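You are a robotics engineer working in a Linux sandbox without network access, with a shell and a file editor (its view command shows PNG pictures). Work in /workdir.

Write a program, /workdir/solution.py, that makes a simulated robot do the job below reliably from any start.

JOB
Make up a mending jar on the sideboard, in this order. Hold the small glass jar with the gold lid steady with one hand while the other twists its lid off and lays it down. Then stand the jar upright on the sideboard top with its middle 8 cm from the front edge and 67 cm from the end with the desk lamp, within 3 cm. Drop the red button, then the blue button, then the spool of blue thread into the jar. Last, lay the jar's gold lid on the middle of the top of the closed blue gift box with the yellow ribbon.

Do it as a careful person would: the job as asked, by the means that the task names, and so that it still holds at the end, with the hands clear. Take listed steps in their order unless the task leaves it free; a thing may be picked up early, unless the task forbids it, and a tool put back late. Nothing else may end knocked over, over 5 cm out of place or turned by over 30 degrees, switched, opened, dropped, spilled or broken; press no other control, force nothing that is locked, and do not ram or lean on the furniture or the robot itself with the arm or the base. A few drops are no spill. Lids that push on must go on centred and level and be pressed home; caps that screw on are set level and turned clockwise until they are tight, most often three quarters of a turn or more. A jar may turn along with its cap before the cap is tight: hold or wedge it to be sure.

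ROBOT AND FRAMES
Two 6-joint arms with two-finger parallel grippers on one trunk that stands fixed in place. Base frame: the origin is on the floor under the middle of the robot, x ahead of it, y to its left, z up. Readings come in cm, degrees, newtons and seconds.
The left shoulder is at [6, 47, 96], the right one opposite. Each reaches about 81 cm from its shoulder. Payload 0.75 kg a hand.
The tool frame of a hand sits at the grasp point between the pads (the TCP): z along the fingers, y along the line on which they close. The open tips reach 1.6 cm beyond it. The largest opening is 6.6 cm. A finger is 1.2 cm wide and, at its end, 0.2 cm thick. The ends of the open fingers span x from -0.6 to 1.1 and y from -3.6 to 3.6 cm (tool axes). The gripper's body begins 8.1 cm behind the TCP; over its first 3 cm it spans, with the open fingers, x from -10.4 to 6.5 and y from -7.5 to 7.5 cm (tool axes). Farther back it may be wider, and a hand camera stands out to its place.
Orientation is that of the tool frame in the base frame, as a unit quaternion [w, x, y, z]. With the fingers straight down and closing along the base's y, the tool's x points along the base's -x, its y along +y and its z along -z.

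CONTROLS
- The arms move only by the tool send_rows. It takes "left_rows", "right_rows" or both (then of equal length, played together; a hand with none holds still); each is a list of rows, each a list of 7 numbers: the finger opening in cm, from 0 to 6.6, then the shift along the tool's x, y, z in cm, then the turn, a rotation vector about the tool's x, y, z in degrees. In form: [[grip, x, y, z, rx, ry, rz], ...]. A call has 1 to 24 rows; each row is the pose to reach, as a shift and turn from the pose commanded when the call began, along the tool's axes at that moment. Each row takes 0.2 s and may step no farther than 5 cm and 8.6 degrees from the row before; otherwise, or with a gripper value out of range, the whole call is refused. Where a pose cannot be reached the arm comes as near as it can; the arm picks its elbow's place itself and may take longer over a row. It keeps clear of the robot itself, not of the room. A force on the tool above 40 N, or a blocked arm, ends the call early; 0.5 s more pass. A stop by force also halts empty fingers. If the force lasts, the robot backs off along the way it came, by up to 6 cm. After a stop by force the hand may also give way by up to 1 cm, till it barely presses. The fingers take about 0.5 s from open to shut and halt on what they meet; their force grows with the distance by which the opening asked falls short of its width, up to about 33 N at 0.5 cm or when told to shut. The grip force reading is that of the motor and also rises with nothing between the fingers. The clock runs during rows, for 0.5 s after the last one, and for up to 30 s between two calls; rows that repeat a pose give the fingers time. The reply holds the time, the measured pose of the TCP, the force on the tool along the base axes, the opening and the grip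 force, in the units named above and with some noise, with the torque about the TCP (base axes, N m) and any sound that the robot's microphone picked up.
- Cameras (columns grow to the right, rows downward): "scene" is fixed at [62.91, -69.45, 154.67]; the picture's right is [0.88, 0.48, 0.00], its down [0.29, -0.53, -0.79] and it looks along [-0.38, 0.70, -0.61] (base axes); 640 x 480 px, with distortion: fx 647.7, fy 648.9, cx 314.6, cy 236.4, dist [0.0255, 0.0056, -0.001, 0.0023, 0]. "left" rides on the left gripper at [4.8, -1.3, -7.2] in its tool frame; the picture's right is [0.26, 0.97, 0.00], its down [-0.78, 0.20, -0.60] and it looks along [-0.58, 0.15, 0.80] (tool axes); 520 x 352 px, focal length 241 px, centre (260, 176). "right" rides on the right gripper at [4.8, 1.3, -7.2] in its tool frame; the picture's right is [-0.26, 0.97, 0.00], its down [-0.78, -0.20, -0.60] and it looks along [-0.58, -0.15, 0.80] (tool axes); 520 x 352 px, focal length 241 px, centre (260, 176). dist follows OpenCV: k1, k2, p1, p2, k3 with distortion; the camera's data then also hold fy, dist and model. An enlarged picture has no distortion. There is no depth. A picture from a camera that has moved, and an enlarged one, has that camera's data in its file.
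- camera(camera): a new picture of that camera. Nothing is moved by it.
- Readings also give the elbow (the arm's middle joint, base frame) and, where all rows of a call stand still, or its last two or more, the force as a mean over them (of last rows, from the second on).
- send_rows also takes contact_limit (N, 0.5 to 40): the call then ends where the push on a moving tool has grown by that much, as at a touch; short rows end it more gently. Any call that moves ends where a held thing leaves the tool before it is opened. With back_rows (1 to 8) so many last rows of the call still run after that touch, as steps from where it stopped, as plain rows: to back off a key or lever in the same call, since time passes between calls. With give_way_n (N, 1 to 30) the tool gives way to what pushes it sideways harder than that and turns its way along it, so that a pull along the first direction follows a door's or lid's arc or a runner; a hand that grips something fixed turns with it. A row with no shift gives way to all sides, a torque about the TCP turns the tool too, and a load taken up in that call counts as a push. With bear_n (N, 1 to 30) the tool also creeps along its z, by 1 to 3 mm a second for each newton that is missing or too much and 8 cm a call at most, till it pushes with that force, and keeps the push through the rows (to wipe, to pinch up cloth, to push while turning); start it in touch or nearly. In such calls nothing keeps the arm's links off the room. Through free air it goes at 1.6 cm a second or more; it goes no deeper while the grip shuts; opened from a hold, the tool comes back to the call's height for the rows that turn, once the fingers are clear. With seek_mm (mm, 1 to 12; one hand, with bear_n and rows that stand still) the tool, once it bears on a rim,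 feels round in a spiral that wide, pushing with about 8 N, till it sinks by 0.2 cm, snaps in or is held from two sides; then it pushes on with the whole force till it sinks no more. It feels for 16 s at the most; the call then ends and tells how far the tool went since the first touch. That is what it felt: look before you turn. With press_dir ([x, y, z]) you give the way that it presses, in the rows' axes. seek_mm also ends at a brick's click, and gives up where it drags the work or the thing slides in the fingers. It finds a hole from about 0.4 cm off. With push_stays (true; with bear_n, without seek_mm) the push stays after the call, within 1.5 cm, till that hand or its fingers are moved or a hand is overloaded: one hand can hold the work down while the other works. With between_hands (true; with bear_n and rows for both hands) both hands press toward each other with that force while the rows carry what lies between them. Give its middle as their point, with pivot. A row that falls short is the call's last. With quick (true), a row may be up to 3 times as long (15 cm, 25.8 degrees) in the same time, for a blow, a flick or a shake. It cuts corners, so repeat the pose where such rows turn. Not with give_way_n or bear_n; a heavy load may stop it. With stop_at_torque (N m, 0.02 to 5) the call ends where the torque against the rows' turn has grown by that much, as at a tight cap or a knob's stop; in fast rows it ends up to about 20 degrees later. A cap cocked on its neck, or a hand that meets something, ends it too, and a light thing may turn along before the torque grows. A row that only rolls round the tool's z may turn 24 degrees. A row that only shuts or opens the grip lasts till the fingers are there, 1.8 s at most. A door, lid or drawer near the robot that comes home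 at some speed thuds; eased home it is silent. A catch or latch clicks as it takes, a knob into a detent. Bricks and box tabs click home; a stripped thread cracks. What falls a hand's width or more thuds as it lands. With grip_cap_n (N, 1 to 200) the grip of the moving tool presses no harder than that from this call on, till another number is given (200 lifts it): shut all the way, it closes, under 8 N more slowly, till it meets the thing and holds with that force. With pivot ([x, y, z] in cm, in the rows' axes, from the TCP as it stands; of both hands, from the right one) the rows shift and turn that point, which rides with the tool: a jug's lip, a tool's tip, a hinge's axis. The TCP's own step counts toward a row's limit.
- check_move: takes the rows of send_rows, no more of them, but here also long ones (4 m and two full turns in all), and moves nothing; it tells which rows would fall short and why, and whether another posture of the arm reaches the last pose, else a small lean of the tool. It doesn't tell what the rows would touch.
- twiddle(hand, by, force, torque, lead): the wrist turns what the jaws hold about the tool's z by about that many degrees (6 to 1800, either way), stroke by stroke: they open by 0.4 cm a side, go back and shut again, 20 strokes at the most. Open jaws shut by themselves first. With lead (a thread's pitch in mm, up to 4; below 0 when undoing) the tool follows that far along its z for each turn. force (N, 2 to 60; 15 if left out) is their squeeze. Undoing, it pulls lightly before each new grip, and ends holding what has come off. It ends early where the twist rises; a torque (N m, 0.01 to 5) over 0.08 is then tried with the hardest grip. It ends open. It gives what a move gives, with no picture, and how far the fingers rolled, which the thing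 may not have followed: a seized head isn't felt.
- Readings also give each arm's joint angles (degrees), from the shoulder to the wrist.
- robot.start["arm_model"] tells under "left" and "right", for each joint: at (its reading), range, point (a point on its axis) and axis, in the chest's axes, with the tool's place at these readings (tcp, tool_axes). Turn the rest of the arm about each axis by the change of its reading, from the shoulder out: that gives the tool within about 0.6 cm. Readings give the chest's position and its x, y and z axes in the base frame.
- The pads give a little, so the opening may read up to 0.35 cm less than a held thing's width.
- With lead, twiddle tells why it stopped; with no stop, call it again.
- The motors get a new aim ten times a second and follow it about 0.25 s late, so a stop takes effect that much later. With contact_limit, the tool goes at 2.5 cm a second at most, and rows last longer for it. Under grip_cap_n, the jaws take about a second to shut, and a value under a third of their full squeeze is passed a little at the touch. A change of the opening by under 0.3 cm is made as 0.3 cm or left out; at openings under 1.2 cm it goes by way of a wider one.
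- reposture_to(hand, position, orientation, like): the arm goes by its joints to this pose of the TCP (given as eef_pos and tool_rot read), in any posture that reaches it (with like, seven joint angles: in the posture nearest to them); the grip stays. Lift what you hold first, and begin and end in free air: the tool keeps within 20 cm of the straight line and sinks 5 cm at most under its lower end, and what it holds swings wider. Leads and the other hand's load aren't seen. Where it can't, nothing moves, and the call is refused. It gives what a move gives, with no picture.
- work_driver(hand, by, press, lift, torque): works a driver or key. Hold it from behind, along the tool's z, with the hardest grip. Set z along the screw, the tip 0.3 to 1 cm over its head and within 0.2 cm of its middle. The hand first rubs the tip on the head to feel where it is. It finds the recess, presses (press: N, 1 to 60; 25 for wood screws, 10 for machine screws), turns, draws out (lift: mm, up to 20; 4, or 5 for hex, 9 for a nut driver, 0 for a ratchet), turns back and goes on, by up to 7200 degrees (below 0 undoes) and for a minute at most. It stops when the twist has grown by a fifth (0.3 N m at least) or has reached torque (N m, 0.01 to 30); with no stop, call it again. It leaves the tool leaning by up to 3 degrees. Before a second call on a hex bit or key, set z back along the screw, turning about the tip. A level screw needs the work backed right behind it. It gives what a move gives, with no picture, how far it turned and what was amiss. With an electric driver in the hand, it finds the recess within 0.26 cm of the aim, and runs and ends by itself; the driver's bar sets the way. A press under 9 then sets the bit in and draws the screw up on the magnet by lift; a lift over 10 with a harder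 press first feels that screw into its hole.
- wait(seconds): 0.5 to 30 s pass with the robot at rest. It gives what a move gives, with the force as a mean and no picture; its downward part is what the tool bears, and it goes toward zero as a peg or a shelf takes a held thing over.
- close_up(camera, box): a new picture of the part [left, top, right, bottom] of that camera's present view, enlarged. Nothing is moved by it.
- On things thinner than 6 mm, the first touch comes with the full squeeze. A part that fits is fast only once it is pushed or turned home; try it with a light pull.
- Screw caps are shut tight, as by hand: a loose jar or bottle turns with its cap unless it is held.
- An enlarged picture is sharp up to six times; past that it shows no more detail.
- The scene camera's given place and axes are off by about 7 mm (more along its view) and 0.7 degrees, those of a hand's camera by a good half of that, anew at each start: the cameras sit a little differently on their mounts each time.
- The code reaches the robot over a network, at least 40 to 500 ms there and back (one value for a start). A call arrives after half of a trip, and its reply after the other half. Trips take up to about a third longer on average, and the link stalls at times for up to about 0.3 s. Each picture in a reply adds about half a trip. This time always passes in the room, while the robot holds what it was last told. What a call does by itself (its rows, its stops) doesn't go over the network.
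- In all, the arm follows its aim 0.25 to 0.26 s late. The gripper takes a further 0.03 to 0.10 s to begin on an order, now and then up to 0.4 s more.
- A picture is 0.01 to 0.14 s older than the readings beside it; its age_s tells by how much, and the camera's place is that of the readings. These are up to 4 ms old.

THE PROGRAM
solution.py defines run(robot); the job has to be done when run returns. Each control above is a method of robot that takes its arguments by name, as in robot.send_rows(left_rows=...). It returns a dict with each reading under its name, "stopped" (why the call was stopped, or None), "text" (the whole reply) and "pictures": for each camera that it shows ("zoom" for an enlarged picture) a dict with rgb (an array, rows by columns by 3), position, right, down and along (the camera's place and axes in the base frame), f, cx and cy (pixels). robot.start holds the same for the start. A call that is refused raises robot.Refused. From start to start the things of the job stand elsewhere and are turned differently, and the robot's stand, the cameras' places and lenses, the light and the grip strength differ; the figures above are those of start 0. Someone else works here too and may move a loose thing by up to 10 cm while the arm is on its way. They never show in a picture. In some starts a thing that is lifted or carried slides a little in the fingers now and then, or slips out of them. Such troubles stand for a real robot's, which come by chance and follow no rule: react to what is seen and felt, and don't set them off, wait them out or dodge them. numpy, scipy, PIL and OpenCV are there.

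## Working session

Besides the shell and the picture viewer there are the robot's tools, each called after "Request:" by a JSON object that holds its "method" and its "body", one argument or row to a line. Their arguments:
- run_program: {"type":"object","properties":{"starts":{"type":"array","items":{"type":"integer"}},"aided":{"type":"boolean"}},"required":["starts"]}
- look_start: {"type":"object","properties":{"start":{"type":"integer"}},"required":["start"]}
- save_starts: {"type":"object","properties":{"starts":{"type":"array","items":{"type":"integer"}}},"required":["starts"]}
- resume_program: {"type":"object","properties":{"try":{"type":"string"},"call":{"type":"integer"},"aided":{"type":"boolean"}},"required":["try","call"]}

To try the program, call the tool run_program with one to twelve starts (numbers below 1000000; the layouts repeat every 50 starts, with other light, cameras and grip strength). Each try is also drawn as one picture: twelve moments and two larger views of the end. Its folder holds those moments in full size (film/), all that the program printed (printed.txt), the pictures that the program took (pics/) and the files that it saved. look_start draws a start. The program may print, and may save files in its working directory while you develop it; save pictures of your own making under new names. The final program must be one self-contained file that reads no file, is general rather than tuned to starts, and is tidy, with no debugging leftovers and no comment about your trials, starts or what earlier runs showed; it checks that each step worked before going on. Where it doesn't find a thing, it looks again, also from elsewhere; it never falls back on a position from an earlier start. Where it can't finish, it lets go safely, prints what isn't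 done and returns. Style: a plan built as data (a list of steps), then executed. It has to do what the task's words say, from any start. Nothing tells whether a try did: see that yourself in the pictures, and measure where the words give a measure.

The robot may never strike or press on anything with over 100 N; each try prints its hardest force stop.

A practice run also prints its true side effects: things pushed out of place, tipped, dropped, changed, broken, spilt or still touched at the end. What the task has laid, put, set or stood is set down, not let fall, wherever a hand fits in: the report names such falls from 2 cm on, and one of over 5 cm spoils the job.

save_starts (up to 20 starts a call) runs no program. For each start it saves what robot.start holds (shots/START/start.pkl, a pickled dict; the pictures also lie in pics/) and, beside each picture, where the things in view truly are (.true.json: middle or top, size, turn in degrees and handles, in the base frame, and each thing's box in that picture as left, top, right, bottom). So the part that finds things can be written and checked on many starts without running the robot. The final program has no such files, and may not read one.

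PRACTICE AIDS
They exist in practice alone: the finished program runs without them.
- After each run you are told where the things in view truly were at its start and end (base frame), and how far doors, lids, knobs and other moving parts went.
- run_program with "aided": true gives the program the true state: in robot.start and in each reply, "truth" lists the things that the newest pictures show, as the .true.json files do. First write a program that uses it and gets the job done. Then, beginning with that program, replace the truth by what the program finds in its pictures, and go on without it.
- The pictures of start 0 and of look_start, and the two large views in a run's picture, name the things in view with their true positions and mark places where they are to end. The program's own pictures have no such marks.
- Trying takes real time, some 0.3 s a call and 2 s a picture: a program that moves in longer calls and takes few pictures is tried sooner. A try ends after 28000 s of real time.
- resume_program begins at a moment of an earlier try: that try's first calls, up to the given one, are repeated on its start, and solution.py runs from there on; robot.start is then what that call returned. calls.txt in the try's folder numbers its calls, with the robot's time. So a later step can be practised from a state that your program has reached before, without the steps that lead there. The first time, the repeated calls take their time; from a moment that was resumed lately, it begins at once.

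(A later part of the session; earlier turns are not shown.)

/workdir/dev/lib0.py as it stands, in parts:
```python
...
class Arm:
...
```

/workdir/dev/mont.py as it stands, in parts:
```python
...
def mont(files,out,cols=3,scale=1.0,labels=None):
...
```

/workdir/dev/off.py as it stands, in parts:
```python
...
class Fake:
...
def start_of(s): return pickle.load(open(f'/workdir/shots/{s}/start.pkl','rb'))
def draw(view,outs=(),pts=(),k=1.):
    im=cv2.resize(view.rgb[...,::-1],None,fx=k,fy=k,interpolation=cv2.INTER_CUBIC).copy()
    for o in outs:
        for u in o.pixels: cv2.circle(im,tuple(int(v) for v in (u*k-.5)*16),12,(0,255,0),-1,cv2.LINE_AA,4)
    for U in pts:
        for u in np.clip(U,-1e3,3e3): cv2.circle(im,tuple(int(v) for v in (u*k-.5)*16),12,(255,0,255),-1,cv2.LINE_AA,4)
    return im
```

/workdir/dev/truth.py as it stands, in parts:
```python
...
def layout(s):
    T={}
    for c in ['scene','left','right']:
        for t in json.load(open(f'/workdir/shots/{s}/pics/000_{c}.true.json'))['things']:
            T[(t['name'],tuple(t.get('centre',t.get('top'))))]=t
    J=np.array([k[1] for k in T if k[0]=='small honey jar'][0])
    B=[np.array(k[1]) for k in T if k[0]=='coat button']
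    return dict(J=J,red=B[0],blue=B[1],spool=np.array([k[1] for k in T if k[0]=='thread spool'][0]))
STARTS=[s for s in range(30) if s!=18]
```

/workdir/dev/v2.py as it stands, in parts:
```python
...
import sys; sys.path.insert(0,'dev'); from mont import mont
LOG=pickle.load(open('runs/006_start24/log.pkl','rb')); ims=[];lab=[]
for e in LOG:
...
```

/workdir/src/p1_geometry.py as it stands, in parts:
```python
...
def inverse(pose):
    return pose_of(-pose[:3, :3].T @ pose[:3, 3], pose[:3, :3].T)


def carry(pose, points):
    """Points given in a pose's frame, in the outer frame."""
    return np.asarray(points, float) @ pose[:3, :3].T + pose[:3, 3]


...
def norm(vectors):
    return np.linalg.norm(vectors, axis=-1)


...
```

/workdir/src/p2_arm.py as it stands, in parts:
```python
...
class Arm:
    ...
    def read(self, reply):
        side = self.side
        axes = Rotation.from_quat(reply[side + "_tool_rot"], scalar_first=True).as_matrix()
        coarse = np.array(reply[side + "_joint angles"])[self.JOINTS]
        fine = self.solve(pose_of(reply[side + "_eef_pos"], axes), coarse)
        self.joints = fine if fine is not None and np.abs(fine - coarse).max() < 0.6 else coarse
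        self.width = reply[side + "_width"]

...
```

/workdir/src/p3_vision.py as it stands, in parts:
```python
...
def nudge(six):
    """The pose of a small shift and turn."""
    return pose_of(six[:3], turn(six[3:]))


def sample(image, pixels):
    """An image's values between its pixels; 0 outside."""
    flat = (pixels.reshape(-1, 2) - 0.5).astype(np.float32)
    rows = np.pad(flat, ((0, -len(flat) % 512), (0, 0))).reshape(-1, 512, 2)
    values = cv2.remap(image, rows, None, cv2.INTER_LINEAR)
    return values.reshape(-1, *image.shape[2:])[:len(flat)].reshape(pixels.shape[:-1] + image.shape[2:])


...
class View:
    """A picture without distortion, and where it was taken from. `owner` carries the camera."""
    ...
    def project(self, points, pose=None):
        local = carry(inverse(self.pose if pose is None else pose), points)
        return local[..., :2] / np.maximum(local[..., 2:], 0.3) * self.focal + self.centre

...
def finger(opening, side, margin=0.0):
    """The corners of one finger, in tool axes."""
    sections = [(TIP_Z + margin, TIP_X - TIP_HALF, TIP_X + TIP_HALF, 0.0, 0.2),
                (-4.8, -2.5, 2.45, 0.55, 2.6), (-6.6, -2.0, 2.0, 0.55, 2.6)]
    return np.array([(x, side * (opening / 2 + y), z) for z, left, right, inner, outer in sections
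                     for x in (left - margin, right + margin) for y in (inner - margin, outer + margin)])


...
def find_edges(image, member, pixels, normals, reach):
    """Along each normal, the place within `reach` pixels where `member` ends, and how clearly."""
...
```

```bash
cd /workdir; cat src/p3_vision.py dev/off.py dev/t1.py
```

```text
# ---------------------------------------------------------------- pictures

def camera_pose(picture):
    return pose_of(picture["position"],
                   np.column_stack([picture["right"], picture["down"], picture["along"]]))


def nudge(six):
    """The pose of a small shift and turn."""
    return pose_of(six[:3], turn(six[3:]))


def sample(image, pixels):
    """An image's values between its pixels; 0 outside."""
    flat = (pixels.reshape(-1, 2) - 0.5).astype(np.float32)
    rows = np.pad(flat, ((0, -len(flat) % 512), (0, 0))).reshape(-1, 512, 2)
    values = cv2.remap(image, rows, None, cv2.INTER_LINEAR)
    return values.reshape(-1, *image.shape[2:])[:len(flat)].reshape(pixels.shape[:-1] + image.shape[2:])


class FixedCamera:
    def __init__(self):
        self.mount = np.zeros(6)


class View:
    """A picture without distortion, and where it was taken from. `owner` carries the camera."""

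    def __init__(self, picture, owner):
        self.owner, self.stated = owner, camera_pose(picture)
        self.rgb, self.focal = picture["rgb"], picture["f"]
        self.centre = np.array([picture["cx"], picture["cy"]])
        if "dist" in picture:
            x, y = self.centre - 0.5
            lens, plain = (np.array([[self.focal, 0, x], [0, f, y], [0, 0, 1]])
                           for f in (picture["fy"], self.focal))
            self.rgb = cv2.undistort(self.rgb, lens, np.array(picture["dist"]), None, plain)
        self.size = np.array(self.rgb.shape[1::-1])
        self.on_hand = isinstance(owner, Arm)
        if self.on_hand:
            fine = owner.solve(self.stated @ inverse(owner.tool_to_camera), owner.joints)
            self.joints, self.width = owner.joints if fine is None else fine, owner.width

    @property
    def tool(self):
        return self.owner.forward(self.joints + self.owner.offsets)

    @property
    def pose(self):
        held_at = self.tool @ self.owner.tool_to_camera if self.on_hand else self.stated
        return held_at @ nudge(self.owner.mount)

    def project(self, points, pose=None):
        local = carry(inverse(self.pose if pose is None else pose), points)
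        return local[..., :2] / np.maximum(local[..., 2:], 0.3) * self.focal + self.centre

    @cached_property
    def smooth(self):
        return cv2.GaussianBlur(self.rgb.astype(np.float32) / 255, (0, 0), 0.7)

    @cached_property
    def colours(self):
        """For each colour of the job, how much each pixel is of it, from 0 to 1."""
        hue, vivid, bright = cv2.split(cv2.cvtColor(self.smooth, cv2.COLOR_RGB2HSV))
        hue = (hue + 60) % 360 - 60

        def band(low, high):
            return ramp(hue, low, 4) * (1 - ramp(hue, high, 4))

        wood = band(0, 33) * ramp(vivid, 0.17, 0.08) * (1 - ramp(vivid, 0.56, 0.08))
        usual = np.median(bright[wood > 0.9]) if np.sum(wood > 0.9) > 500 else 0.35
        found = {
            "wood": wood * ramp(bright, 0.12, 0.06),
            "red": band(-15, 13) * ramp(vivid, 0.53, 0.1) * ramp(bright, 0.2, 0.1),
            "blue": band(200, 227) * ramp(vivid, 0.35, 0.12) * ramp(bright, 0.1, 0.08),
            "stain": band(227, 300) * ramp(vivid, 0.12, 0.1),
            "gold": band(34, 55) * ramp(vivid, 0.46, 0.1) * ramp(bright, 0.22, 0.1),
            "white": (1 - ramp(vivid, 0.27, 0.1)) * ramp(bright, min(1.4 * usual, 0.7), 0.12),
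        }
        found["blue or white"] = np.maximum(found["blue"], found["white"])
        found["blue or gold"] = np.maximum(found["blue"], found["gold"])
        return found

    @property
    def clear(self):
        """1 where the hand's own fingers do not cover the picture."""
        mask = np.ones(self.rgb.shape[:2], np.float32)
        if self.on_hand:
            camera = self.owner.tool_to_camera @ nudge(self.owner.mount)
            for side in (-1, 1):
                pixels = np.clip(self.project(finger(self.width, side, 0.08), camera), -2e4, 2e4)
                cv2.fillConvexPoly(mask, cv2.convexHull(pixels.astype(np.int32)), 0)
        return mask


def finger(opening, side, margin=0.0):
    """The corners of one finger, in tool axes."""
    sections = [(TIP_Z + margin, TIP_X - TIP_HALF, TIP_X + TIP_HALF, 0.0, 0.2),
                (-4.8, -2.5, 2.45, 0.55, 2.6), (-6.6, -2.0, 2.0, 0.55, 2.6)]
    return np.array([(x, side * (opening / 2 + y), z) for z, left, right, inner, outer in sections
                     for x in (left - margin, right + margin) for y in (inner - margin, outer + margin)])


# ---------------------------------------------------------------- finding things

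@dataclass
class Shape:
    """What a thing looks like, in a frame at the middle of its foot."""
    colour: str
    parts: list  # the corners of its convex parts
    marks: list  # (colour, points that show it)
    radius: float
    height: float


def button_shape(colour):
    return Shape(colour, [disc(BUTTON_R, 0, BUTTON_H, 0.1)], [(colour, ring(1.0, BUTTON_H, 10))],
                 BUTTON_R, BUTTON_H)


SHAPES = {
    "red button": button_shape("red"),
    "blue button": button_shape("blue"),
    "spool": Shape("blue or white", [disc(SPOOL_R, 0, 0.4), disc(SPOOL_R, SPOOL_H - 0.4, SPOOL_H)],
                   [("white", ring(0.9, SPOOL_H, 10)), ("blue", ring(0.5, 1.0, 6))], SPOOL_R, SPOOL_H),
    "lid": Shape("gold", [disc(LID_R, 0, LID_H, 0.1)],
                 [("gold", np.r_[ring(2.2, LID_H, 12), ring(1.0, LID_H, 4)])], LID_R, LID_H),
    "gift box": Shape("blue",
                      [block((-6.55, -6.55, 0), (6.55, 6.55, 7.2), 0.1),
                       block((-GIFT_HALF, -GIFT_HALF, 7.1), (GIFT_HALF, GIFT_HALF, GIFT_H), 0.2)],
                      [("blue or gold", np.r_[ring(6.3, GIFT_H, 16), ring(6.0, 0.7, 16)]),
                       ("blue", ring(5.5, GIFT_H, 8)[1::2]), ("gold", ring(0.3, BOW_H - 1, 4))],
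                      GIFT_HALF * 1.42, GIFT_H),
}


def likeness(view, shape, places):
    """How much the picture looks as if the thing stood at each of these places, up to 1."""
    camera = view.pose
    clear = view.clear
    inside = np.ones(len(places))
    for colour, points in shape.marks:
        pixels = view.project(places[:, None] + points, camera)
        seen = sample(clear, pixels).mean(1)
        inside = np.minimum(inside, sample(view.colours[colour] * clear, pixels).mean(1)
                            / np.maximum(seen, 0.7))
    likely = np.flatnonzero(inside > 0.3)
    middle = places[likely] + UP * shape.height / 2
    sight = middle - camera[:3, 3]
    sight /= norm(sight)[:, None]
    across = np.cross(sight, UP + [1e-3, 0, 0])
    across /= norm(across)[:, None]
    wide = shape.radius + 0.45
    tall = shape.radius * np.abs(sight[:, 2]) + shape.height / 2 * norm(sight[:, :2]) + 0.55
    halo = ring(1, 0, 16)
    around = (middle[:, None] + wide * halo[:, :1] * across[:, None]
              + (tall[:, None] * np.cross(sight, across))[:, None] * halo[:, 1:2])
    spill = view.colours["blue or white" if shape.colour == "blue" else shape.colour]
    score = np.zeros(len(places))
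    if len(likely):
        score[likely] = inside[likely] - sample(spill, view.project(around, camera)).mean(1)
    return score


def search(view, shape, middle, reach):
    """The place within `reach` of `middle`, at its height, that looks most like the thing."""
    steps = np.arange(-reach, reach, max(0.3, shape.radius / 12))
    places = grid(middle[0] + steps, middle[1] + steps, middle[2]).reshape(-1, 3)
    first = view.colours[shape.marks[0][0]]
    hint = sample(cv2.dilate(first, np.ones((9, 9))), view.project(places + shape.marks[0][1][0]))
    places = places[hint > 0.3]
    if not len(places):
        return middle, 0.0
    score = likeness(view, shape, places)
    best = places[score.argmax()]
    peak = (score > score.max() - 0.08) & (norm(places - best) < shape.radius)
    return places[peak].mean(0), score.max()


@dataclass
class Outline:
    """Points on a thing's outline: in its own frame, as found in a view, and the normals there."""
    view: View
    points: np.ndarray
    pixels: np.ndarray
    normals: np.ndarray
    share: float = 1.0  # of the whole outline

    def misfit(self, pose):
        return np.sum((self.view.project(carry(pose, self.points)) - self.pixels) * self.normals, 1)


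def silhouette(view, parts, pose):
    """Evenly spread points on the outlines of convex parts, their pixels and outward normals."""
    camera = view.pose
    points, normals = [], []
    for part in parts:
        pixels = view.project(carry(pose, part), camera)
        order = cv2.convexHull(pixels.astype(np.float32), clockwise=False, returnPoints=False)[:, 0]
        order = np.r_[order, order[0]]
        edges = np.diff(pixels[order], axis=0)
        ends = np.r_[0, np.cumsum(norm(edges))]
        count = int(np.clip(ends[-1] / 3, 12, 80))
        at = (np.arange(count) + 0.5) * ends[-1] / count
        points.append(np.column_stack([np.interp(at, ends, part[order, k]) for k in range(3)]))
        edge = edges[np.searchsorted(ends, at) - 1]
        normals.append(edge[:, ::-1] * [1, -1] / norm(edge)[:, None])
    points = np.concatenate(points)
    return points, view.project(carry(pose, points), camera), np.concatenate(normals)


def find_edges(image, member, pixels, normals, reach):
    """Along each normal, the place within `reach` pixels where `member` ends, and how clearly."""
    steps = np.arange(-reach - 4, reach + 4.1, 0.5)
    rays = pixels[:, None] + normals[:, None] * steps[:, None]
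    belongs, values = sample(member, rays), sample(image, rays).reshape(*rays.shape[:2], -1)
    drop = belongs[:, :-8] - belongs[:, 8:]
    slope = norm(values[:, 5:-3] - values[:, 3:-5])
    rows = np.arange(len(pixels))[:, None]
    best = np.argmax((drop * slope)[:, 4:-4], 1)[:, None] + 4
    window = best + np.arange(-4, 5)
    weights = slope[rows, window] ** 3 + 1e-12
    offsets = np.sum(weights * steps[window + 4], 1) / weights.sum(1)
    return pixels + normals * offsets[:, None], drop[rows, best][:, 0]


def trace(view, shape, pose, reach):
    """The thing's outline in a view, looked for within `reach` pixels of where `pose` puts it."""
    points, pixels, normals = silhouette(view, shape.parts, pose)
    found, drop = find_edges(view.smooth, view.colours[shape.colour], pixels, normals, reach)
    clear = view.clear
    good = (drop > 0.5) & (sample(clear, found + 3 * normals) > 0.99) & (sample(clear, found) > 0.99)
    return Outline(view, points[good], found[good], normals[good], good.mean())


def moved(pose, six):
    """A pose shifted along, and turned in place about, the base axes."""
    return pose_of(pose[:3, 3] + six[:3], turn(six[3:]) @ pose[:3, :3])


def fit(views, shape, pose, leeway, reach=0.6):
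    """The pose that fits the thing's outline best, and the share of the outline that bears it out.

    `leeway` is how far `pose` may be off along and about each base axis.
    """
    leeway = np.array(leeway, float)
    change = np.zeros(6)
    for narrowing in (1, 0.5, 0.25, 0.1):
        now = moved(pose, change * leeway)
        scales = [view.focal / norm(view.pose[:3, 3] - now[:3, 3]) for view in views]
        outlines = [trace(view, shape, now, round(max(2, reach * narrowing * scale)))
                    for view, scale in zip(views, scales)]

        def misfits(x):
            return [outline.misfit(moved(pose, x * leeway)) / scale
                    for outline, scale in zip(outlines, scales)]

        change = least_squares(lambda x: np.r_[np.concatenate(misfits(x)) / 0.05, x], change,
                               loss="soft_l1", f_scale=1 + 3 * narrowing, x_scale=1.0).x
    support = max(outline.share * np.mean(np.abs(off) < max(0.1, 1.2 / scale)) if len(off) else 0
                  for outline, off, scale in zip(outlines, misfits(change), scales))
    return moved(pose, change * leeway), support

# offline harness
import sys,pickle,glob,json,os,time
sys.path.insert(0,'/workdir/dev'); from mont import mont; from truth import *
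for f in sorted(glob.glob('/workdir/src/p*.py')): exec(compile(open(f).read(),f,'exec'))
np.set_printoptions(precision=2,suppress=True,linewidth=200)
class Fake:
    def __init__(s,st): s.start=st
def start_of(s): return pickle.load(open(f'/workdir/shots/{s}/start.pkl','rb'))
def draw(view,outs=(),pts=(),k=1.):
    im=cv2.resize(view.rgb[...,::-1],None,fx=k,fy=k,interpolation=cv2.INTER_CUBIC).copy()
    for o in outs:
        for u in o.pixels: cv2.circle(im,tuple(int(v) for v in (u*k-.5)*16),12,(0,255,0),-1,cv2.LINE_AA,4)
    for U in pts:
        for u in np.clip(U,-1e3,3e3): cv2.circle(im,tuple(int(v) for v in (u*k-.5)*16),12,(255,0,255),-1,cv2.LINE_AA,4)
    return im
exec(open('/workdir/dev/off.py').read())
t=time.time();rows=[]
for s in STARTS:
    st=start_of(s);l=layout(s);rb=Fake(st);J=l['J']
    own={'left':Arm(rb,'left'),'right':Arm(rb,'right'),'scene':FixedCamera()}
    if s==0: a=own['left'];print(a.links,a.crook,a.tool_to_camera,a.joints,a.pose[:3,3])
    T={'red button':l['red'],'blue button':l['blue'],'spool':l['spool'],'lid':J,'gift box':J}
    for c in own:
        v=View(st['pictures'][c],own[c])
        for n,p in T.items():
            z=97.4 if n=='lid' else 80
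            q,sc=search(v,SHAPES[n],np.array([45,0,z]),45)
            rows.append((s,c,n,sc,norm(q[:2]-p[:2])))
print(time.time()-t)
for n in T:
    r=[x for x in rows if x[2]==n]
    print(n,'scene ok scores',np.sort([x[3] for x in r if x[4]<4 and x[1]=='scene'])[:8],'n',sum(x[4]<4 and x[1]=='scene' for x in r),'hand',sum(x[4]<6 and x[1]!='scene' and x[3]>.6 for x in r))
    print('   wrong',[(x[0],x[1],round(float(x[3]),2),round(x[4])) for x in r if x[4]>=4 and x[3]>.45])
```

View /workdir/start0/pics/000_scene.png

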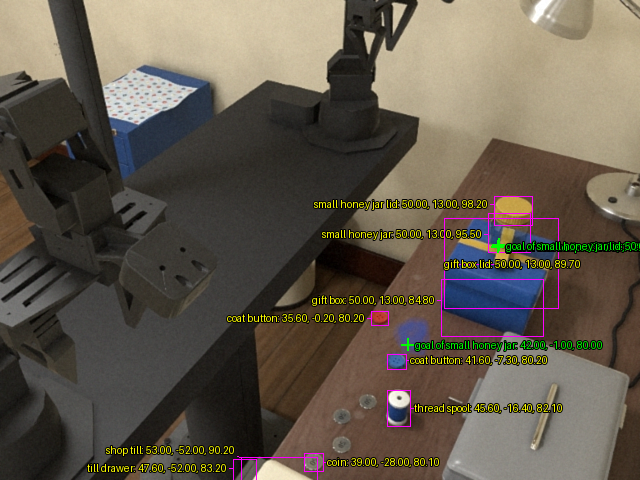

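```bash
cd /workdir; cat dev/truth.py; cat dev/lib0.py | head -80; cat dev/search2.py; python3 -c "
import sys; sys.path.insert(0,'dev')
from truth import *
for s in STARTS:
    l=layout(s); J=l['J']
    print(s, J[:2], *[(k,tuple((l[k][:2]-J[:2]).round(1).tolist())) for k in ('red','blue','spool')])
"
```

```text
import json,pickle,numpy as np
def layout(s):
    T={}
    for c in ['scene','left','right']:
        for t in json.load(open(f'/workdir/shots/{s}/pics/000_{c}.true.json'))['things']:
            T[(t['name'],tuple(t.get('centre',t.get('top'))))]=t
    J=np.array([k[1] for k in T if k[0]=='small honey jar'][0])
    B=[np.array(k[1]) for k in T if k[0]=='coat button']
    return dict(J=J,red=B[0],blue=B[1],spool=np.array([k[1] for k in T if k[0]=='thread spool'][0]))
STARTS=[s for s in range(30) if s!=18]
import numpy as np, pickle, cv2
from scipy.spatial.transform import Rotation as Rot
np.set_printoptions(precision=2,suppress=True,linewidth=200)
def rv(v): return Rot.from_rotvec(np.asarray(v,float),degrees=True).as_matrix()
def logr(R): return Rot.from_matrix(R).as_rotvec(degrees=True)
def Rz(a): return rv([0,0,a])
def Ry(a): return rv([0,a,0])
def Rx(a): return rv([a,0,0])
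def quat(q): return Rot.from_quat(q,scalar_first=True).as_matrix()
L1,L2,L3,OFF=30.58,30.0,19.97,11.31
SH={'left':np.array([6,47,96.]),'right':np.array([6,-47,96.])}
SG={'left':-1,'right':1}
def fk(hand,q):
    s=SG[hand]; q1,q2,_,q4,q5,q6,q7=q
    A=Rz(s*q1); e=SH[hand]+A@Ry(q2+OFF)@[0,0,L1]; B=A@Ry(q2+q4); w=e+B@[0,0,L2]
    R=B@Rz(s*q5)@Ry(q6)@Rz(s*q7)
    return w+R@[0,0,L3],R
def ik(hand,p,R,flip=False):
    s=SG[hand]; w=np.asarray(p)-R@[0,0,L3]-SH[hand]
    d=np.linalg.norm(w)
    if d>L1+L2-1e-6: return None
    a=np.degrees(np.arctan2(w[1],w[0])); r=np.hypot(w[0],w[1])
    th=np.degrees(np.arctan2(r,w[2]))
    up=th-np.degrees(np.arccos((L1**2+d*d-L2**2)/(2*L1*d)))
    fo=th+np.degrees(np.arccos((L2**2+d*d-L1**2)/(2*L2*d)))
    M=(Rz(a)@Ry(fo)).T@R
    q6=np.degrees(np.arccos(np.clip(M[2,2],-1,1))); q5=np.degrees(np.arctan2(M[1,2],M[0,2])); q7=np.degrees(np.arctan2(M[2,1],-M[2,0]))
    if flip: q6=-q6; q5+=180; q7+=180
    wrap=lambda x:(x+180)%360-180
    return np.array([s*a,up-OFF,0,fo-up+OFF,s*wrap(q5),q6,s*wrap(q7)])
def orient(az,tilt,roll=0):
    """fingers lean by tilt from straight down toward azimuth az"""
    return Rz(az)@Ry(180-tilt)@Rz(roll)
class Arm:
    def __init__(s,robot,hand):
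        s.r=robot;s.h=hand;s.read(robot.start);s.cp=s.p.copy();s.cR=s.R.copy();s.grip=6.6
    def read(s,r):
        s.last=r
        s.p=np.array(r[s.h+'_eef_pos'],float);s.q=np.array(r[s.h+'_joint angles'],float);s.R=quat(r[s.h+'_tool_rot'])
        s.w=r[s.h+'_width'];s.F=np.array(r[s.h+'_force'])
    def follow(s,poses,grip=None,**kw):
        if grip is not None: s.grip=grip
        for i in range(0,len(poses),24):
            ch=poses[i:i+24]
            rows=[[float(s.grip)]+[float(x) for x in s.cR.T@(p-s.cp)]+[float(x) for x in logr(s.cR.T@R)] for p,R in ch]
            r=s.r.send_rows(**{s.h+'_rows':rows},**kw); s.read(r)
            if r['stopped']:
                print('STOP',s.h,r['stopped'],s.p,s.F); s.cp=s.p.copy();s.cR=s.R.copy();return r
            s.cp,s.cR=ch[-1][0].copy(),ch[-1][1].copy()
        return r
    def line(s,p,R=None,step=3.,grip=None,hold=0,**kw):
        p=np.array(p,float);R=s.cR if R is None else R
        w=logr(s.cR.T@R); n=int(max(1,np.ceil(np.linalg.norm(p-s.cp)/step),np.ceil(np.linalg.norm(w)/7)))
        P=[(s.cp+(p-s.cp)*t,s.cR@rv(w*t)) for t in np.arange(1,n+1)/n]
        return s.follow(P+[P[-1]]*hold,grip,**kw)
    def joint(s,p,R,flip=False,step=3.,grip=None):
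        q1=ik(s.h,p,R,flip); assert q1 is not None,(p,)
        c=[ik(s.h,s.cp,s.cR,f) for f in (False,True)]
        q0=s.q if c[0] is None else min(c,key=lambda q:np.abs(q-s.q).sum())
        n=2
        while True:
            P=[(s.cp,s.cR)]+[fk(s.h,q0+(q1-q0)*t) for t in np.arange(1,n+1)/n]
            if all(np.linalg.norm(a[0]-b[0])<step and np.linalg.norm(logr(a[1].T@b[1]))<7.5 for a,b in zip(P,P[1:])) or n>200:break
            n+=1
        return s.follow(P[1:],grip)
    def settle(s,p,R,n=2,tol=0.15):
        for i in range(n):
            e=np.array(p)-s.p; w=logr(R@s.R.T)
            if np.linalg.norm(e)<tol and np.linalg.norm(w)<0.7: break
            s.line(s.cp+e,rv(w)@s.cR)
    def show(s,tag=''):
        print(tag,s.h,'p',s.p,'p-cmd',s.p-s.cp,'rot-cmd',logr(s.R@s.cR.T),'q',s.q,'F',s.F,'w',s.w)
LOG=[]
def shot(robot,cam,arms,tag='',box=None):
    r=robot.camera(camera=cam) if box is None else robot.close_up(camera=cam,box=[int(b) for b in box])
    p=r['pictures'][cam if box is None else 'zoom']
    LOG.append(dict(tag=tag,cam=cam,pic=p,truth=r.get('truth'),arms={a.h:dict(p=a.p,R=a.R,q=a.q,w=a.w) for a in arms}))
    return p
def save(): pickle.dump(LOG,open('log.pkl','wb'))
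exec(open('/workdir/dev/search.py').read().split("if __name__")[0].replace('-7.8),.9','-8.1),.9').replace('-10.4','-10.7').replace('-10.5]','-10.7]'))
def clear(P,B,cyls):
    d=sdf(P,B)
    for c,r,z in cyls:
        a=np.hypot(P[...,0]-c[0],P[...,1]-c[1])-r;b=P[...,2]-z
        d=np.minimum(d,np.hypot(np.maximum(a,0),np.maximum(b,0))+np.minimum(np.maximum(a,b),0))
    return d
for s,k in [(1,'blue'),(3,'red'),(5,'red'),(7,'blue'),(8,'red'),(9,'red'),(13,'red'),(14,'red'),(16,'red'),(19,'blue'),(22,'red'),(25,'red'),(25,'blue'),(26,'blue')]:
    l=layout(s);J=l['J']; B=obstacles(J)[:-1]
    out=[]
    for mode,jar in(('pinch',1),('pinch',0),('drag',1)):
        cyls=[(l['spool'],1.4,84.3)]+([(J[:2]+[-8,-14],2.8,86.4)] if jar else []); res=[]
        for hand in('left','right'):
            C=cloud(hand,3.6 if mode=='pinch' else 0)[::2]; tips=np.array([[x,y,1.55] for x in(-.3,.85) for y in(-.2,.2)])
            if mode=='pinch': O=[((az,t,0),orient(az,t)) for az in range(-180,180,5) for t in range(-45,61,5)]
            else: O=[((az,t,r),orient(az,t,r)) for az in range(-180,180,15) for t in range(0,61,10) for r in range(-180,180,15)]
            Rs=np.array([o[1] for o in O])
            if mode=='pinch': tip=np.array([[.25+.6*np.clip(o[0][1]/15,-1,1),0,1.55] for o in O])
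            else: tip=tips[np.argmin(Rs[:,2]@tips.T,1)]
            p=np.array([*l[k][:2],80+.5*(mode=='drag')])-np.einsum('nij,nj->ni',Rs,tip)
            d=np.linalg.norm(p-Rs[:,:,2]*L3-SH[hand],axis=1)
            for i in np.nonzero(d<59)[0]:
                P=p[i]+C@Rs[i].T
                res.append((round(min(clear(P,B,cyls).min(),(P[C[:,2]<-4][:,2]-80).min()),1),hand[0],O[i][0],round(d[i],1)))
        out.append(max(res,key=lambda r:r[0]))
    print(s,k,(l[k]-J)[:2],' | '.join(' '.join(map(str,o)) for o in out))
0 [50. 13.] ('red', (-14.4, -13.2)) ('blue', (-8.4, -20.3)) ('spool', (-4.4, -29.4))
1 [45. 13.] ('red', (-14.5, -11.8)) ('blue', (0.9, -12.4)) ('spool', (-2.4, -29.1))
2 [40. 13.] ('red', (1.3, -26.3)) ('blue', (-0.2, -18.1)) ('spool', (-10.1, -24.4))
3 [50. 13.] ('red', (0.9, -10.0)) ('blue', (0.1, -27.0)) ('spool', (0.4, -17.5))
4 [45. 13.] ('red', (-13.7, -9.8)) ('blue', (-5.1, -28.9)) ('spool', (-11.7, -24.3))
5 [45.  3.] ('red', (1.5, -13.9)) ('blue', (-14.2, -18.4)) ('spool', (-0.8, -23.3))
6 [50. 13.] ('red', (1.8, -19.0)) ('blue', (1.0, -30.0)) ('spool', (-10.7, -25.4))
7 [45.  8.] ('red', (-2.9, -24.7)) ('blue', (-1.6, -13.4)) ('spool', (-5.5, -29.8))
8 [40. 13.] ('red', (-2.6, -11.9)) ('blue', (-3.3, -33.4)) ('spool', (-1.0, -21.7))
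9 [40. 18.] ('red', (12.1, -9.1)) ('blue', (-3.5, -32.4)) ('spool', (0.3, -24.8))
10 [40. 18.] ('red', (-2.2, -19.9)) ('blue', (-14.5, -16.9)) ('spool', (-1.6, -27.4))
11 [45. 13.] ('red', (-2.1, -25.1)) ('blue', (-11.4, -21.9)) ('spool', (-1.8, -32.1))
12 [45.  8.] ('red', (-1.3, -23.8)) ('blue', (0.4, -18.4)) ('spool', (-4.2, -32.3))
13 [40.  8.] ('red', (11.2, -4.1)) ('blue', (-3.9, -21.2)) ('spool', (-14.0, -21.6))
14 [45. 13.] ('red', (10.0, -4.2)) ('blue', (-13.3, -27.2)) ('spool', (-9.0, -21.1))
15 [40. 18.] ('red', (1.1, -18.5)) ('blue', (-12.9, -25.4)) ('spool', (-5.8, -35.1))
16 [45. 18.] ('red', (-1.1, -10.8)) ('blue', (-3.1, -30.7)) ('spool', (-6.9, -22.6))
17 [50. 13.] ('red', (-4.4, -24.3)) ('blue', (-14.5, -14.4)) ('spool', (-12.5, -26.6))
19 [50. 13.] ('red', (-3.1, -25.3)) ('blue', (-0.5, -13.1)) ('spool', (-14.6, -12.3))
20 [45.  8.] ('red', (-1.6, -24.1)) ('blue', (0.6, -31.4)) ('spool', (-9.6, -20.7))
21 [45. 13.] ('red', (-14.9, -11.7)) ('blue', (0.3, -26.6)) ('spool', (-1.8, -20.5))
22 [40. 18.] ('red', (12.0, -8.4)) ('blue', (-4.7, -23.8)) ('spool', (-13.6, -27.3))
23 [45. 13.] ('red', (-10.5, -5.9)) ('blue', (1.2, -20.1)) ('spool', (-3.8, -25.5))
24 [50. 13.] ('red', (0.8, -18.3)) ('blue', (-12.0, -7.5)) ('spool', (-14.3, -18.4))
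25 [50. 13.] ('red', (-1.4, -11.2)) ('blue', (-0.3, -16.4)) ('spool', (-9.1, -23.8))
26 [50.  8.] ('red', (0.7, -25.6)) ('blue', (1.5, -15.1)) ('spool', (-4.1, -30.1))
27 [50. 18.] ('red', (-10.2, -4.2)) ('blue', (-7.7, -32.0)) ('spool', (-13.2, -27.1))
28 [50. 18.] ('red', (-11.5, -20.9)) ('blue', (0.7, -26.3)) ('spool', (-4.7, -19.8))
29 [45.  8.] ('red', (-9.5, -2.6)) ('blue', (-0.5, -31.8)) ('spool', (-11.7, -19.5))
```

```bash
cd /workdir; cat > dev/t2.py <<'E'
exec(open('/workdir/dev/off.py').read())
ims=[]
for s,c in [(0,'left'),(3,'right'),(7,'left'),(12,'right')]:
    st=start_of(s);a=Arm(Fake(st),c);v=View(st['pictures'][c],a)
    im=cv2.resize((255*(v.rgb[...,::-1]/255)**.6).astype(np.uint8),None,fx=1.5,fy=1.5,interpolation=cv2.INTER_CUBIC)
    for side in(-1,1):
        P=v.project(finger(v.width,side),a.tool_to_camera)*1.5
        cv2.polylines(im,[cv2.convexHull(P.astype(np.int32))],True,(0,255,0),1)
    ims.append(im)
mont(ims,'dev/m1.png',2,1)
E
python3 dev/t2.py
```

```text
(no output)
```

View /workdir/dev/m1.png

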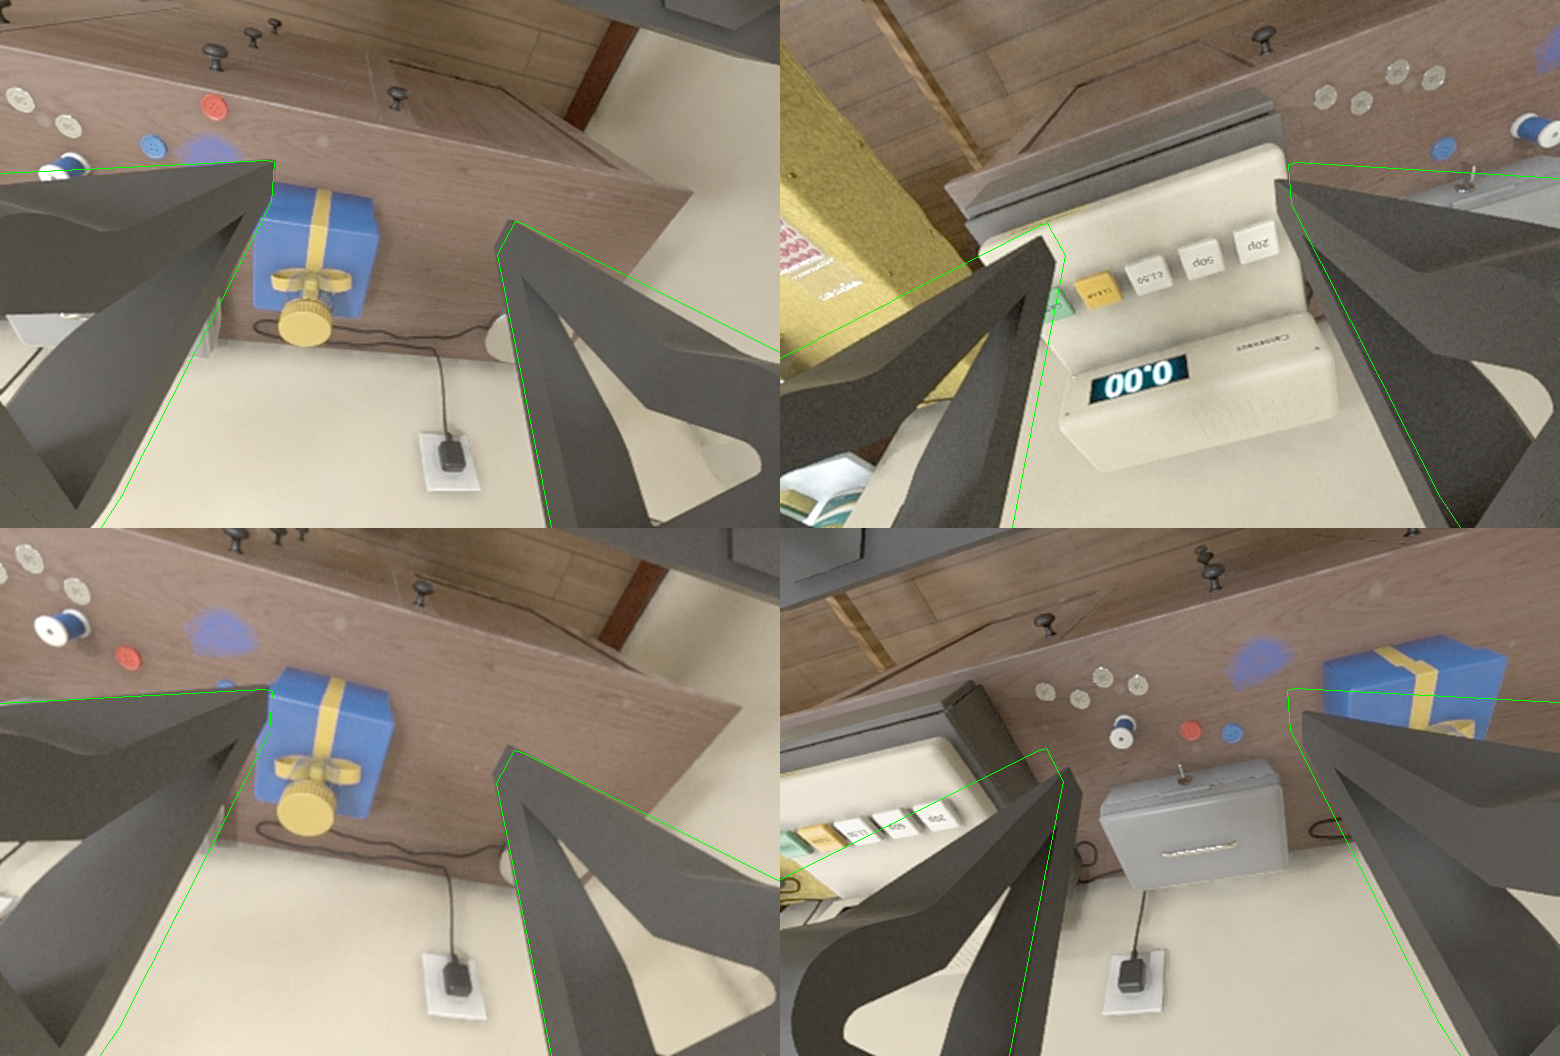

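```bash
cd /workdir; cat > dev/t3.py <<'E'
exec(open('/workdir/dev/off.py').read())
ZC=-2.5
def frustum(G,w,side):
    tz,a,b,c,d,e,f,g,h=G
    return np.array([(x,side*(w/2+y),z) for z,l,r,i,o in((tz,a,b,c,d),(ZC,e,f,g,h)) for x in(l,r) for y in(i,o)])
G0=np.array([1.55,-.33,.83,0,.2,-1.72,1.87,.35,1.73])
def edges(v,G,mount):
    cam=v.owner.tool_to_camera@nudge(mount); out=[]
    for side in(-1,1):
        V=frustum(G,v.width,side); px=v.project(V,cam)
        # edges: (i,j) vertex pairs
        mid=px.mean(0)
        for i,j,n in((3,7,14),(0,2,8),(0,4,14)):
            t=np.linspace(.12,.88,n) if n==8 else np.linspace(.05,.8,n)
            P=V[i]+(V[j]-V[i])*t[:,None]; u=v.project(P,cam); e=px[j]-px[i]; nn=np.array([e[1],-e[0]])/norm(e)
            if nn@(px[i]-mid)<0: nn=-nn
            out.append((u,np.tile(nn,(n,1))))
    return np.concatenate([o[0] for o in out]),np.concatenate([o[1] for o in out])
def logim(v): return np.log(v.smooth+.03)
def coarse(v,G):
    L=cv2.GaussianBlur(logim(v)[...,0],(0,0),2)
    best=None;m=np.zeros(6)
    for step,R in((.2,6),(.05,3)):
        sc=[]
        cand=[m+np.r_[np.array([i,j,k])*step,0,0,0] for i in range(-R,R+1) for j in range(-R,R+1) for k in range(-R,R+1)]
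        u0,n0=edges(v,G,m)
        V=[frustum(G,v.width,s) for s in(-1,1)]
        P=np.concatenate([W[i]+(W[j]-W[i])*(np.linspace(.12,.88,n) if n==8 else np.linspace(.05,.8,n))[:,None] for W in V for i,j,n in((3,7,14),(0,2,8),(0,4,14))])
        loc=carry(inverse(v.owner.tool_to_camera),P)[None]-np.array(cand)[:,None,:3]
        U=loc[...,:2]/loc[...,2:]*v.focal+v.centre
        d=step*35
        ok=sample(np.ones_like(L),U+n0*d)*sample(np.ones_like(L),U-n0*d)
        sc=(np.clip(sample(L,U+n0*d)-sample(L,U-n0*d),-.5,.5)*(ok>.99)).mean(1)
        m=cand[sc.argmax()]
    return m,sc.max()
items=[]
for s in STARTS:
    st=start_of(s)
    for c in('left','right'):
        a=Arm(Fake(st),c);v=View(st['pictures'][c],a);items.append([[v],None,(s,c)])
log=pickle.load(open('runs/006_start24/log.pkl','rb'));a=Arm(Fake(start_of(24)),'right');vs=[]
for e in log:
    if e['tag'].startswith('g') and e['arms']['right']['w']>2:
        v=View(e['pic'],a);v.width=e['arms']['right']['w'];vs.append(v)
print([v.width for v in vs])
items.append([vs,None,(24,'series')])
for it in items: it[1],sc=coarse(it[0][0],G0)
G=G0.copy()
for reach in(8,5,3,3):
    obs=[]
    for vs,m,_ in items:
        o=[]
        for v in vs:
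            u,n=edges(v,G,m); L=logim(v)
            f,drop=find_edges(v.smooth,-L[...,0],u,n,reach)
            ok=(drop>.25)&(sample(np.ones_like(L[...,0]),u+n*(reach+5))>.99)&(sample(np.ones_like(L[...,0]),u-n*(reach+5))>.99)
            o.append((f,n,ok))
        obs.append(o)
    def res1(G,m,vs,o):
        return np.concatenate([np.sum((edges(v,G,m)[0]-f)*n,1)[ok]/.5 for v,(f,n,ok) in zip(vs,o)]+[m[:3]/.4*3,m[3:]/.4*3])
    def res(x):
        return np.concatenate([res1(x[:9],x[9+6*i:15+6*i],it[0],obs[i]) for i,it in enumerate(items)]+[(x[:9]-G0)/.3])
    x0=np.r_[G,np.concatenate([it[1] for it in items])]
    from scipy.sparse import lil_matrix
    S=lil_matrix((len(res(x0)),len(x0)));S[:,:9]=1;k=0
    for i,it in enumerate(items):
        n=len(res1(G,it[1],it[0],obs[i]));S[k:k+n,9+6*i:15+6*i]=1;k+=n
    r=least_squares(res,x0,jac_sparsity=S,loss='soft_l1',f_scale=3,x_scale='jac',max_nfev=25);G=r.x[:9]
    for i,it in enumerate(items): it[1]=r.x[9+6*i:15+6*i]
    print(reach,G.round(3),np.median(np.abs(r.fun))*.5)
M=np.array([it[1] for it in items]);print(M.mean(0),M.std(0))
for i,it in enumerate(items):
    rr=res1(G,it[1],it[0],obs[i])[:-6]*.5
    if np.sqrt(np.mean(rr**2))>.5 or len(rr)<45 or i==len(items)-1:print(it[2],it[1],len(rr),np.sqrt(np.mean(rr**2)).round(2))
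print(items[STARTS.index(24)*2+1][1])
mont([draw(it[0][0],pts=[edges(it[0][0],G,it[1])[0]],k=1.5) for it in items[3:7]],'dev/m1.png',2,1)
E
time python3 dev/t3.py
```

```text
[6.6, 5.59, 4.0, 2.81]
8 [ 1.57 -0.16  0.8  -0.01  0.3  -1.52  1.71  0.36  1.88] 0.19792085806168846
5 [ 1.53 -0.14  0.79 -0.01  0.34 -1.52  1.7   0.36  1.87] 0.1623647679496843
3 [ 1.53 -0.14  0.8  -0.02  0.3  -1.52  1.69  0.36  1.87] 0.1461007935381322
3 [ 1.53 -0.14  0.81 -0.02  0.29 -1.53  1.69  0.36  1.88] 0.14343727874535164
[-0.04  0.02 -0.03 -0.   -0.04 -0.1 ] [0.28 0.29 0.67 0.14 0.11 0.49]
(0, 'right') [-0.02  0.06 -0.04 -0.04 -0.04  0.12] 65 0.58
(1, 'right') [ 0.18 -0.01 -1.04  0.25 -0.09  0.02] 50 1.1
(2, 'right') [-0.37  0.11  0.16  0.2  -0.12 -0.95] 44 1.26
(3, 'right') [ 0.29 -0.32 -0.3   0.05 -0.08 -0.11] 67 0.81
(5, 'right') [-0.48  0.14  0.06  0.05 -0.14  0.35] 54 0.87
(6, 'right') [-0.79 -0.32  0.32 -0.02 -0.14 -0.06] 66 0.77
(10, 'left') [-0.49 -0.02 -0.21 -0.12 -0.05 -0.18] 59 0.72
(11, 'left') [-0.27  0.18 -0.67 -0.15 -0.31 -0.08] 67 1.01
(11, 'right') [ 0.04  0.3   0.89  0.03 -0.24 -0.05] 50 1.21
(12, 'right') [-0.53 -0.48 -0.45  0.07 -0.    0.2 ] 51 0.79
(13, 'right') [ 0.14 -0.3   1.11  0.27 -0.08  0.15] 57 1.1
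(17, 'left') [-0.41  0.41 -2.46  0.13  0.14 -1.77] 65 1.26
(17, 'right') [-0.46 -0.04  0.13  0.12 -0.43  0.04] 57 1.17
(19, 'right') [ 0.33  0.07  1.06 -0.1  -0.02  0.16] 67 0.81
(20, 'right') [-0.21 -0.04  0.82  0.15 -0.13 -0.41] 44 1.09
(21, 'left') [-0.03 -0.06 -0.39 -0.01  0.03 -0.02] 70 0.55
(23, 'right') [-0.41 -0.35  0.44 -0.01  0.03  0.29] 63 0.5
(24, 'right') [ 0.22 -0.06  0.43  0.14  0.09  0.19] 65 0.51
(25, 'left') [-0.53  1.06 -2.33  0.19  0.08 -2.68] 53 1.0
(25, 'right') [ 0.05 -0.19 -0.27  0.15 -0.09 -0.32] 45 1.04
(26, 'right') [-0.2  -0.14 -0.04  0.11 -0.21  0.16] 44 0.81
(27, 'right') [ 0.2  -0.11  0.83 -0.04 -0.17  0.17] 72 0.79
(28, 'right') [ 0.24 -0.05 -0.26  0.03 -0.14 -0.53] 71 1.34
(29, 'left') [-0.25  0.45 -0.71 -0.18 -0.01  0.33] 67 0.52
(29, 'right') [-0.26 -0.2   0.33 -0.    0.02 -0.97] 40 1.07
(24, 'series') [ 0.18 -0.04  0.45  0.29  0.28  0.18] 282 0.44
[ 0.22 -0.06  0.43  0.14  0.09  0.19]
real	0m22.204s
user	0m21.600s
sys	0m0.630s
```

```bash
cd /workdir; cat dev/search.py | head -30; python3 - <<'E'
exec(open('/workdir/dev/off.py').read())
a=Arm(Fake(start_of(0)),'left');print(a.limits); a=Arm(Fake(start_of(0)),'right');print(a.limits)
import collections
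print(collections.Counter((tuple(np.round(start_of(s)['left_eef_pos'],-0).astype(int).tolist()),tuple(np.round(start_of(s)['right_eef_pos']).astype(int).tolist())) for s in STARTS))
T={}
for s in STARTS:
  J=layout(s)['J']
  for c in ['scene','left','right']:
    for t in json.load(open(f'shots/{s}/pics/000_{c}.true.json'))['things']:
        if t['name'] not in T and 'centre' in t: T[t['name']]=1; print(t['name'],np.array(t['centre'])-[*J[:2],0],t.get('size'),t.get('yaw'))
print(np.array([start_of(s)['pictures']['scene']['position'] for s in STARTS]).round().astype(int).tolist())
E
```

```text
exec(open('/workdir/dev/lib0.py').read())
import sys; sys.path.insert(0,'dev'); from truth import *
def boxpts(lo,hi,d=.7):
    g=np.stack(np.meshgrid(*[np.linspace(a,b,max(2,int((b-a)/d)+1)) for a,b in zip(lo,hi)],indexing='ij'),-1)
    m=np.zeros(g.shape[:3],bool); m[[0,-1]]=m[:,[0,-1]]=m[:,:,[0,-1]]=True
    return g[m]
def cloud(hand,w):
    P=[]
    for z in np.arange(1.55,-7.7,-.6):
        k=min(1,(1.55-z)/6.55); x0,x1=-.3-2.2*k,.85+1.5*k; y0,y1=w/2+.55*k,w/2+.2+2.4*k
        for s in(-1,1): P+=[(x,s*y,z) for x in np.linspace(x0,x1,4) for y in(y0,y1)]
    P=[np.array(P),boxpts((-2.7,-7.5,-10.4),(2.2,7.5,-7.8),.9),boxpts((-2.3,-2.5,-20),(2.3,2.5,-10.4),1.5),boxpts((-4.4,-1.5,-13.5),(-2.7,1.5,-8.8),1.2)]
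    P.append(boxpts((-.8,-.8,-1.6),(.8,.8,0),.8)@Ry(-36).T+[4.8,1.3*SG[hand],-7.2])
    P.append(boxpts((-2.3,-2.4,-2.6),(2.3,2.4,0),1.1)@Ry(25).T+[-8.45,0,-10.5])
    return np.concatenate(P)
def sdf(P,B):
    d=np.full(P.shape[:-1],99.)
    for lo,hi in B:
        q=np.maximum(lo-P,P-hi); d=np.minimum(d,np.linalg.norm(np.maximum(q,0),axis=-1)+np.minimum(q.max(-1),0))
    return d
def obstacles(J):
    o=np.array([J[0],J[1],0])
    return [(o+a,o+b) for a,b in [((-6.95,-6.95,87.1),(6.95,6.95,89.9)),((-6.55,-6.55,80),(6.55,6.55,87.1)),((-.8,-4.7,90),(.8,4.7,92.3)),((4.4,-38,70),(21,-14,88)),((1,-26.2,83.3),(4.4,-25.8,85.2)),((-13.5,-82,70),(19.5,-48,94)),((26.5,-99,0),(40,99,200)),((-10.8,-16.8,70),(-5.2,-11.2,86.4))]]
if __name__=='__main__':
  for s in STARTS:
    l=layout(s);J=l['J']
    for k in('red','blue'):
        B=obstacles(J)+[(l['spool']-[1.4,1.4,9],l['spool']+[1.4,1.4,2.2])]; res=[]
        for hand in('left','right'):
            C=cloud(hand,4.0)
[[-175. -104.    2. -175. -105. -175.]
 [ 175.   70.  178.  175.  126.  175.]]
[[-175. -104.    2. -175. -105. -175.]
 [ 175.   70.  178.  175.  126.  175.]]
Counter({((25, 14, 118), (30, -47, 116)): 2, ((30, 18, 117), (30, -47, 116)): 2, ((26, 13, 117), (30, -47, 116)): 2, ((31, 28, 118), (30, -47, 116)): 2, ((30, 19, 117), (30, -47, 116)): 2, ((29, 20, 117), (27, -9, 117)): 1, ((26, 14, 117), (27, -10, 117)): 1, ((30, 47, 117), (30, -18, 117)): 1, ((27, 11, 117), (30, -47, 116)): 1, ((26, 14, 117), (30, -47, 116)): 1, ((27, 22, 118), (30, -47, 116)): 1, ((30, 19, 117), (27, -10, 117)): 1, ((27, 10, 117), (26, -12, 117)): 1, ((27, 11, 117), (27, -11, 117)): 1, ((30, 20, 120), (30, -47, 116)): 1, ((30, 19, 118), (27, -10, 117)): 1, ((27, 11, 117), (26, -12, 117)): 1, ((25, 14, 117), (30, -47, 116)): 1, ((30, 19, 118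), (30, -47, 116)): 1, ((30, 18, 118), (27, -10, 117)): 1, ((30, 47, 117), (26, -14, 117)): 1, ((29, 21, 120), (30, -47, 116)): 1, ((28, 21, 117), (30, -47, 116)): 1, ((27, 10, 117), (27, -10, 117)): 1})
small honey jar [ 0.   0.  95.5] [5.6, 5.6, 6.4] -90.0
coat button [-14.4 -13.2  80.2] [2.8, 2.8, 0.5] 148.0
thread spool [ -4.4 -29.4  82.1] [2.8, 2.8, 4.3] 152.0
small honey jar lid [ 0.   0.  98.2] [5.2, 5.2, 1.6] -90.0
gift box lid [ 0.   0.  89.7] [13.9, 13.9, 5.2] -90.0
fifty pence till key [ -4.  -59.4  93.4] None None
one pound fifty till key [ -4.  -65.   93.4] None None
twenty pence till key [ -4.  -53.8  93.4] None None
clear till key [ -4.  -70.6  93.4] None None
cash till key [ -4.  -76.2  93.4] None None
shop till [  3.  -65.   90.2] [33.0, 34.0, 20.5] -90.0
till drawer [ -2.4 -65.   83.2] None None
gift box [ 0.   0.  84.8] [13.1, 13.1, 9.7] -90.0
coin [-11.  -41.   80.1] [2.4, 2.4, 0.2] -90.0
cash box key [  3.9 -26.1  83.6] None None
cash box lid [ 12.7 -26.   87.6] None None
desk lamp [  5.1  41.  102.8] [17.0, 37.4, 45.6] -90.0
[[63, -69, 155], [43, -48, 156], [49, -56, 145], [58, -79, 147], [40, 68, 185], [-48, -59, 163], [39, -84, 143], [49, -80, 145], [53, -80, 141], [38, 62, 195], [19, -62, 169], [14, -49, 156], [57, -68, 187], [47, 41, 162], [51, 45, 158], [50, -75, 150], [39, -64, 166], [61, 42, 158], [55, -64, 164], [30, -59, 156], [-6, -57, 163], [-10, 27, 165], [55, -63, 162], [-16, 28, 150], [23, -45, 150], [-7, 59, 153], [60, -111, 161], [54, -90, 188], [24, -63, 154]]
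```

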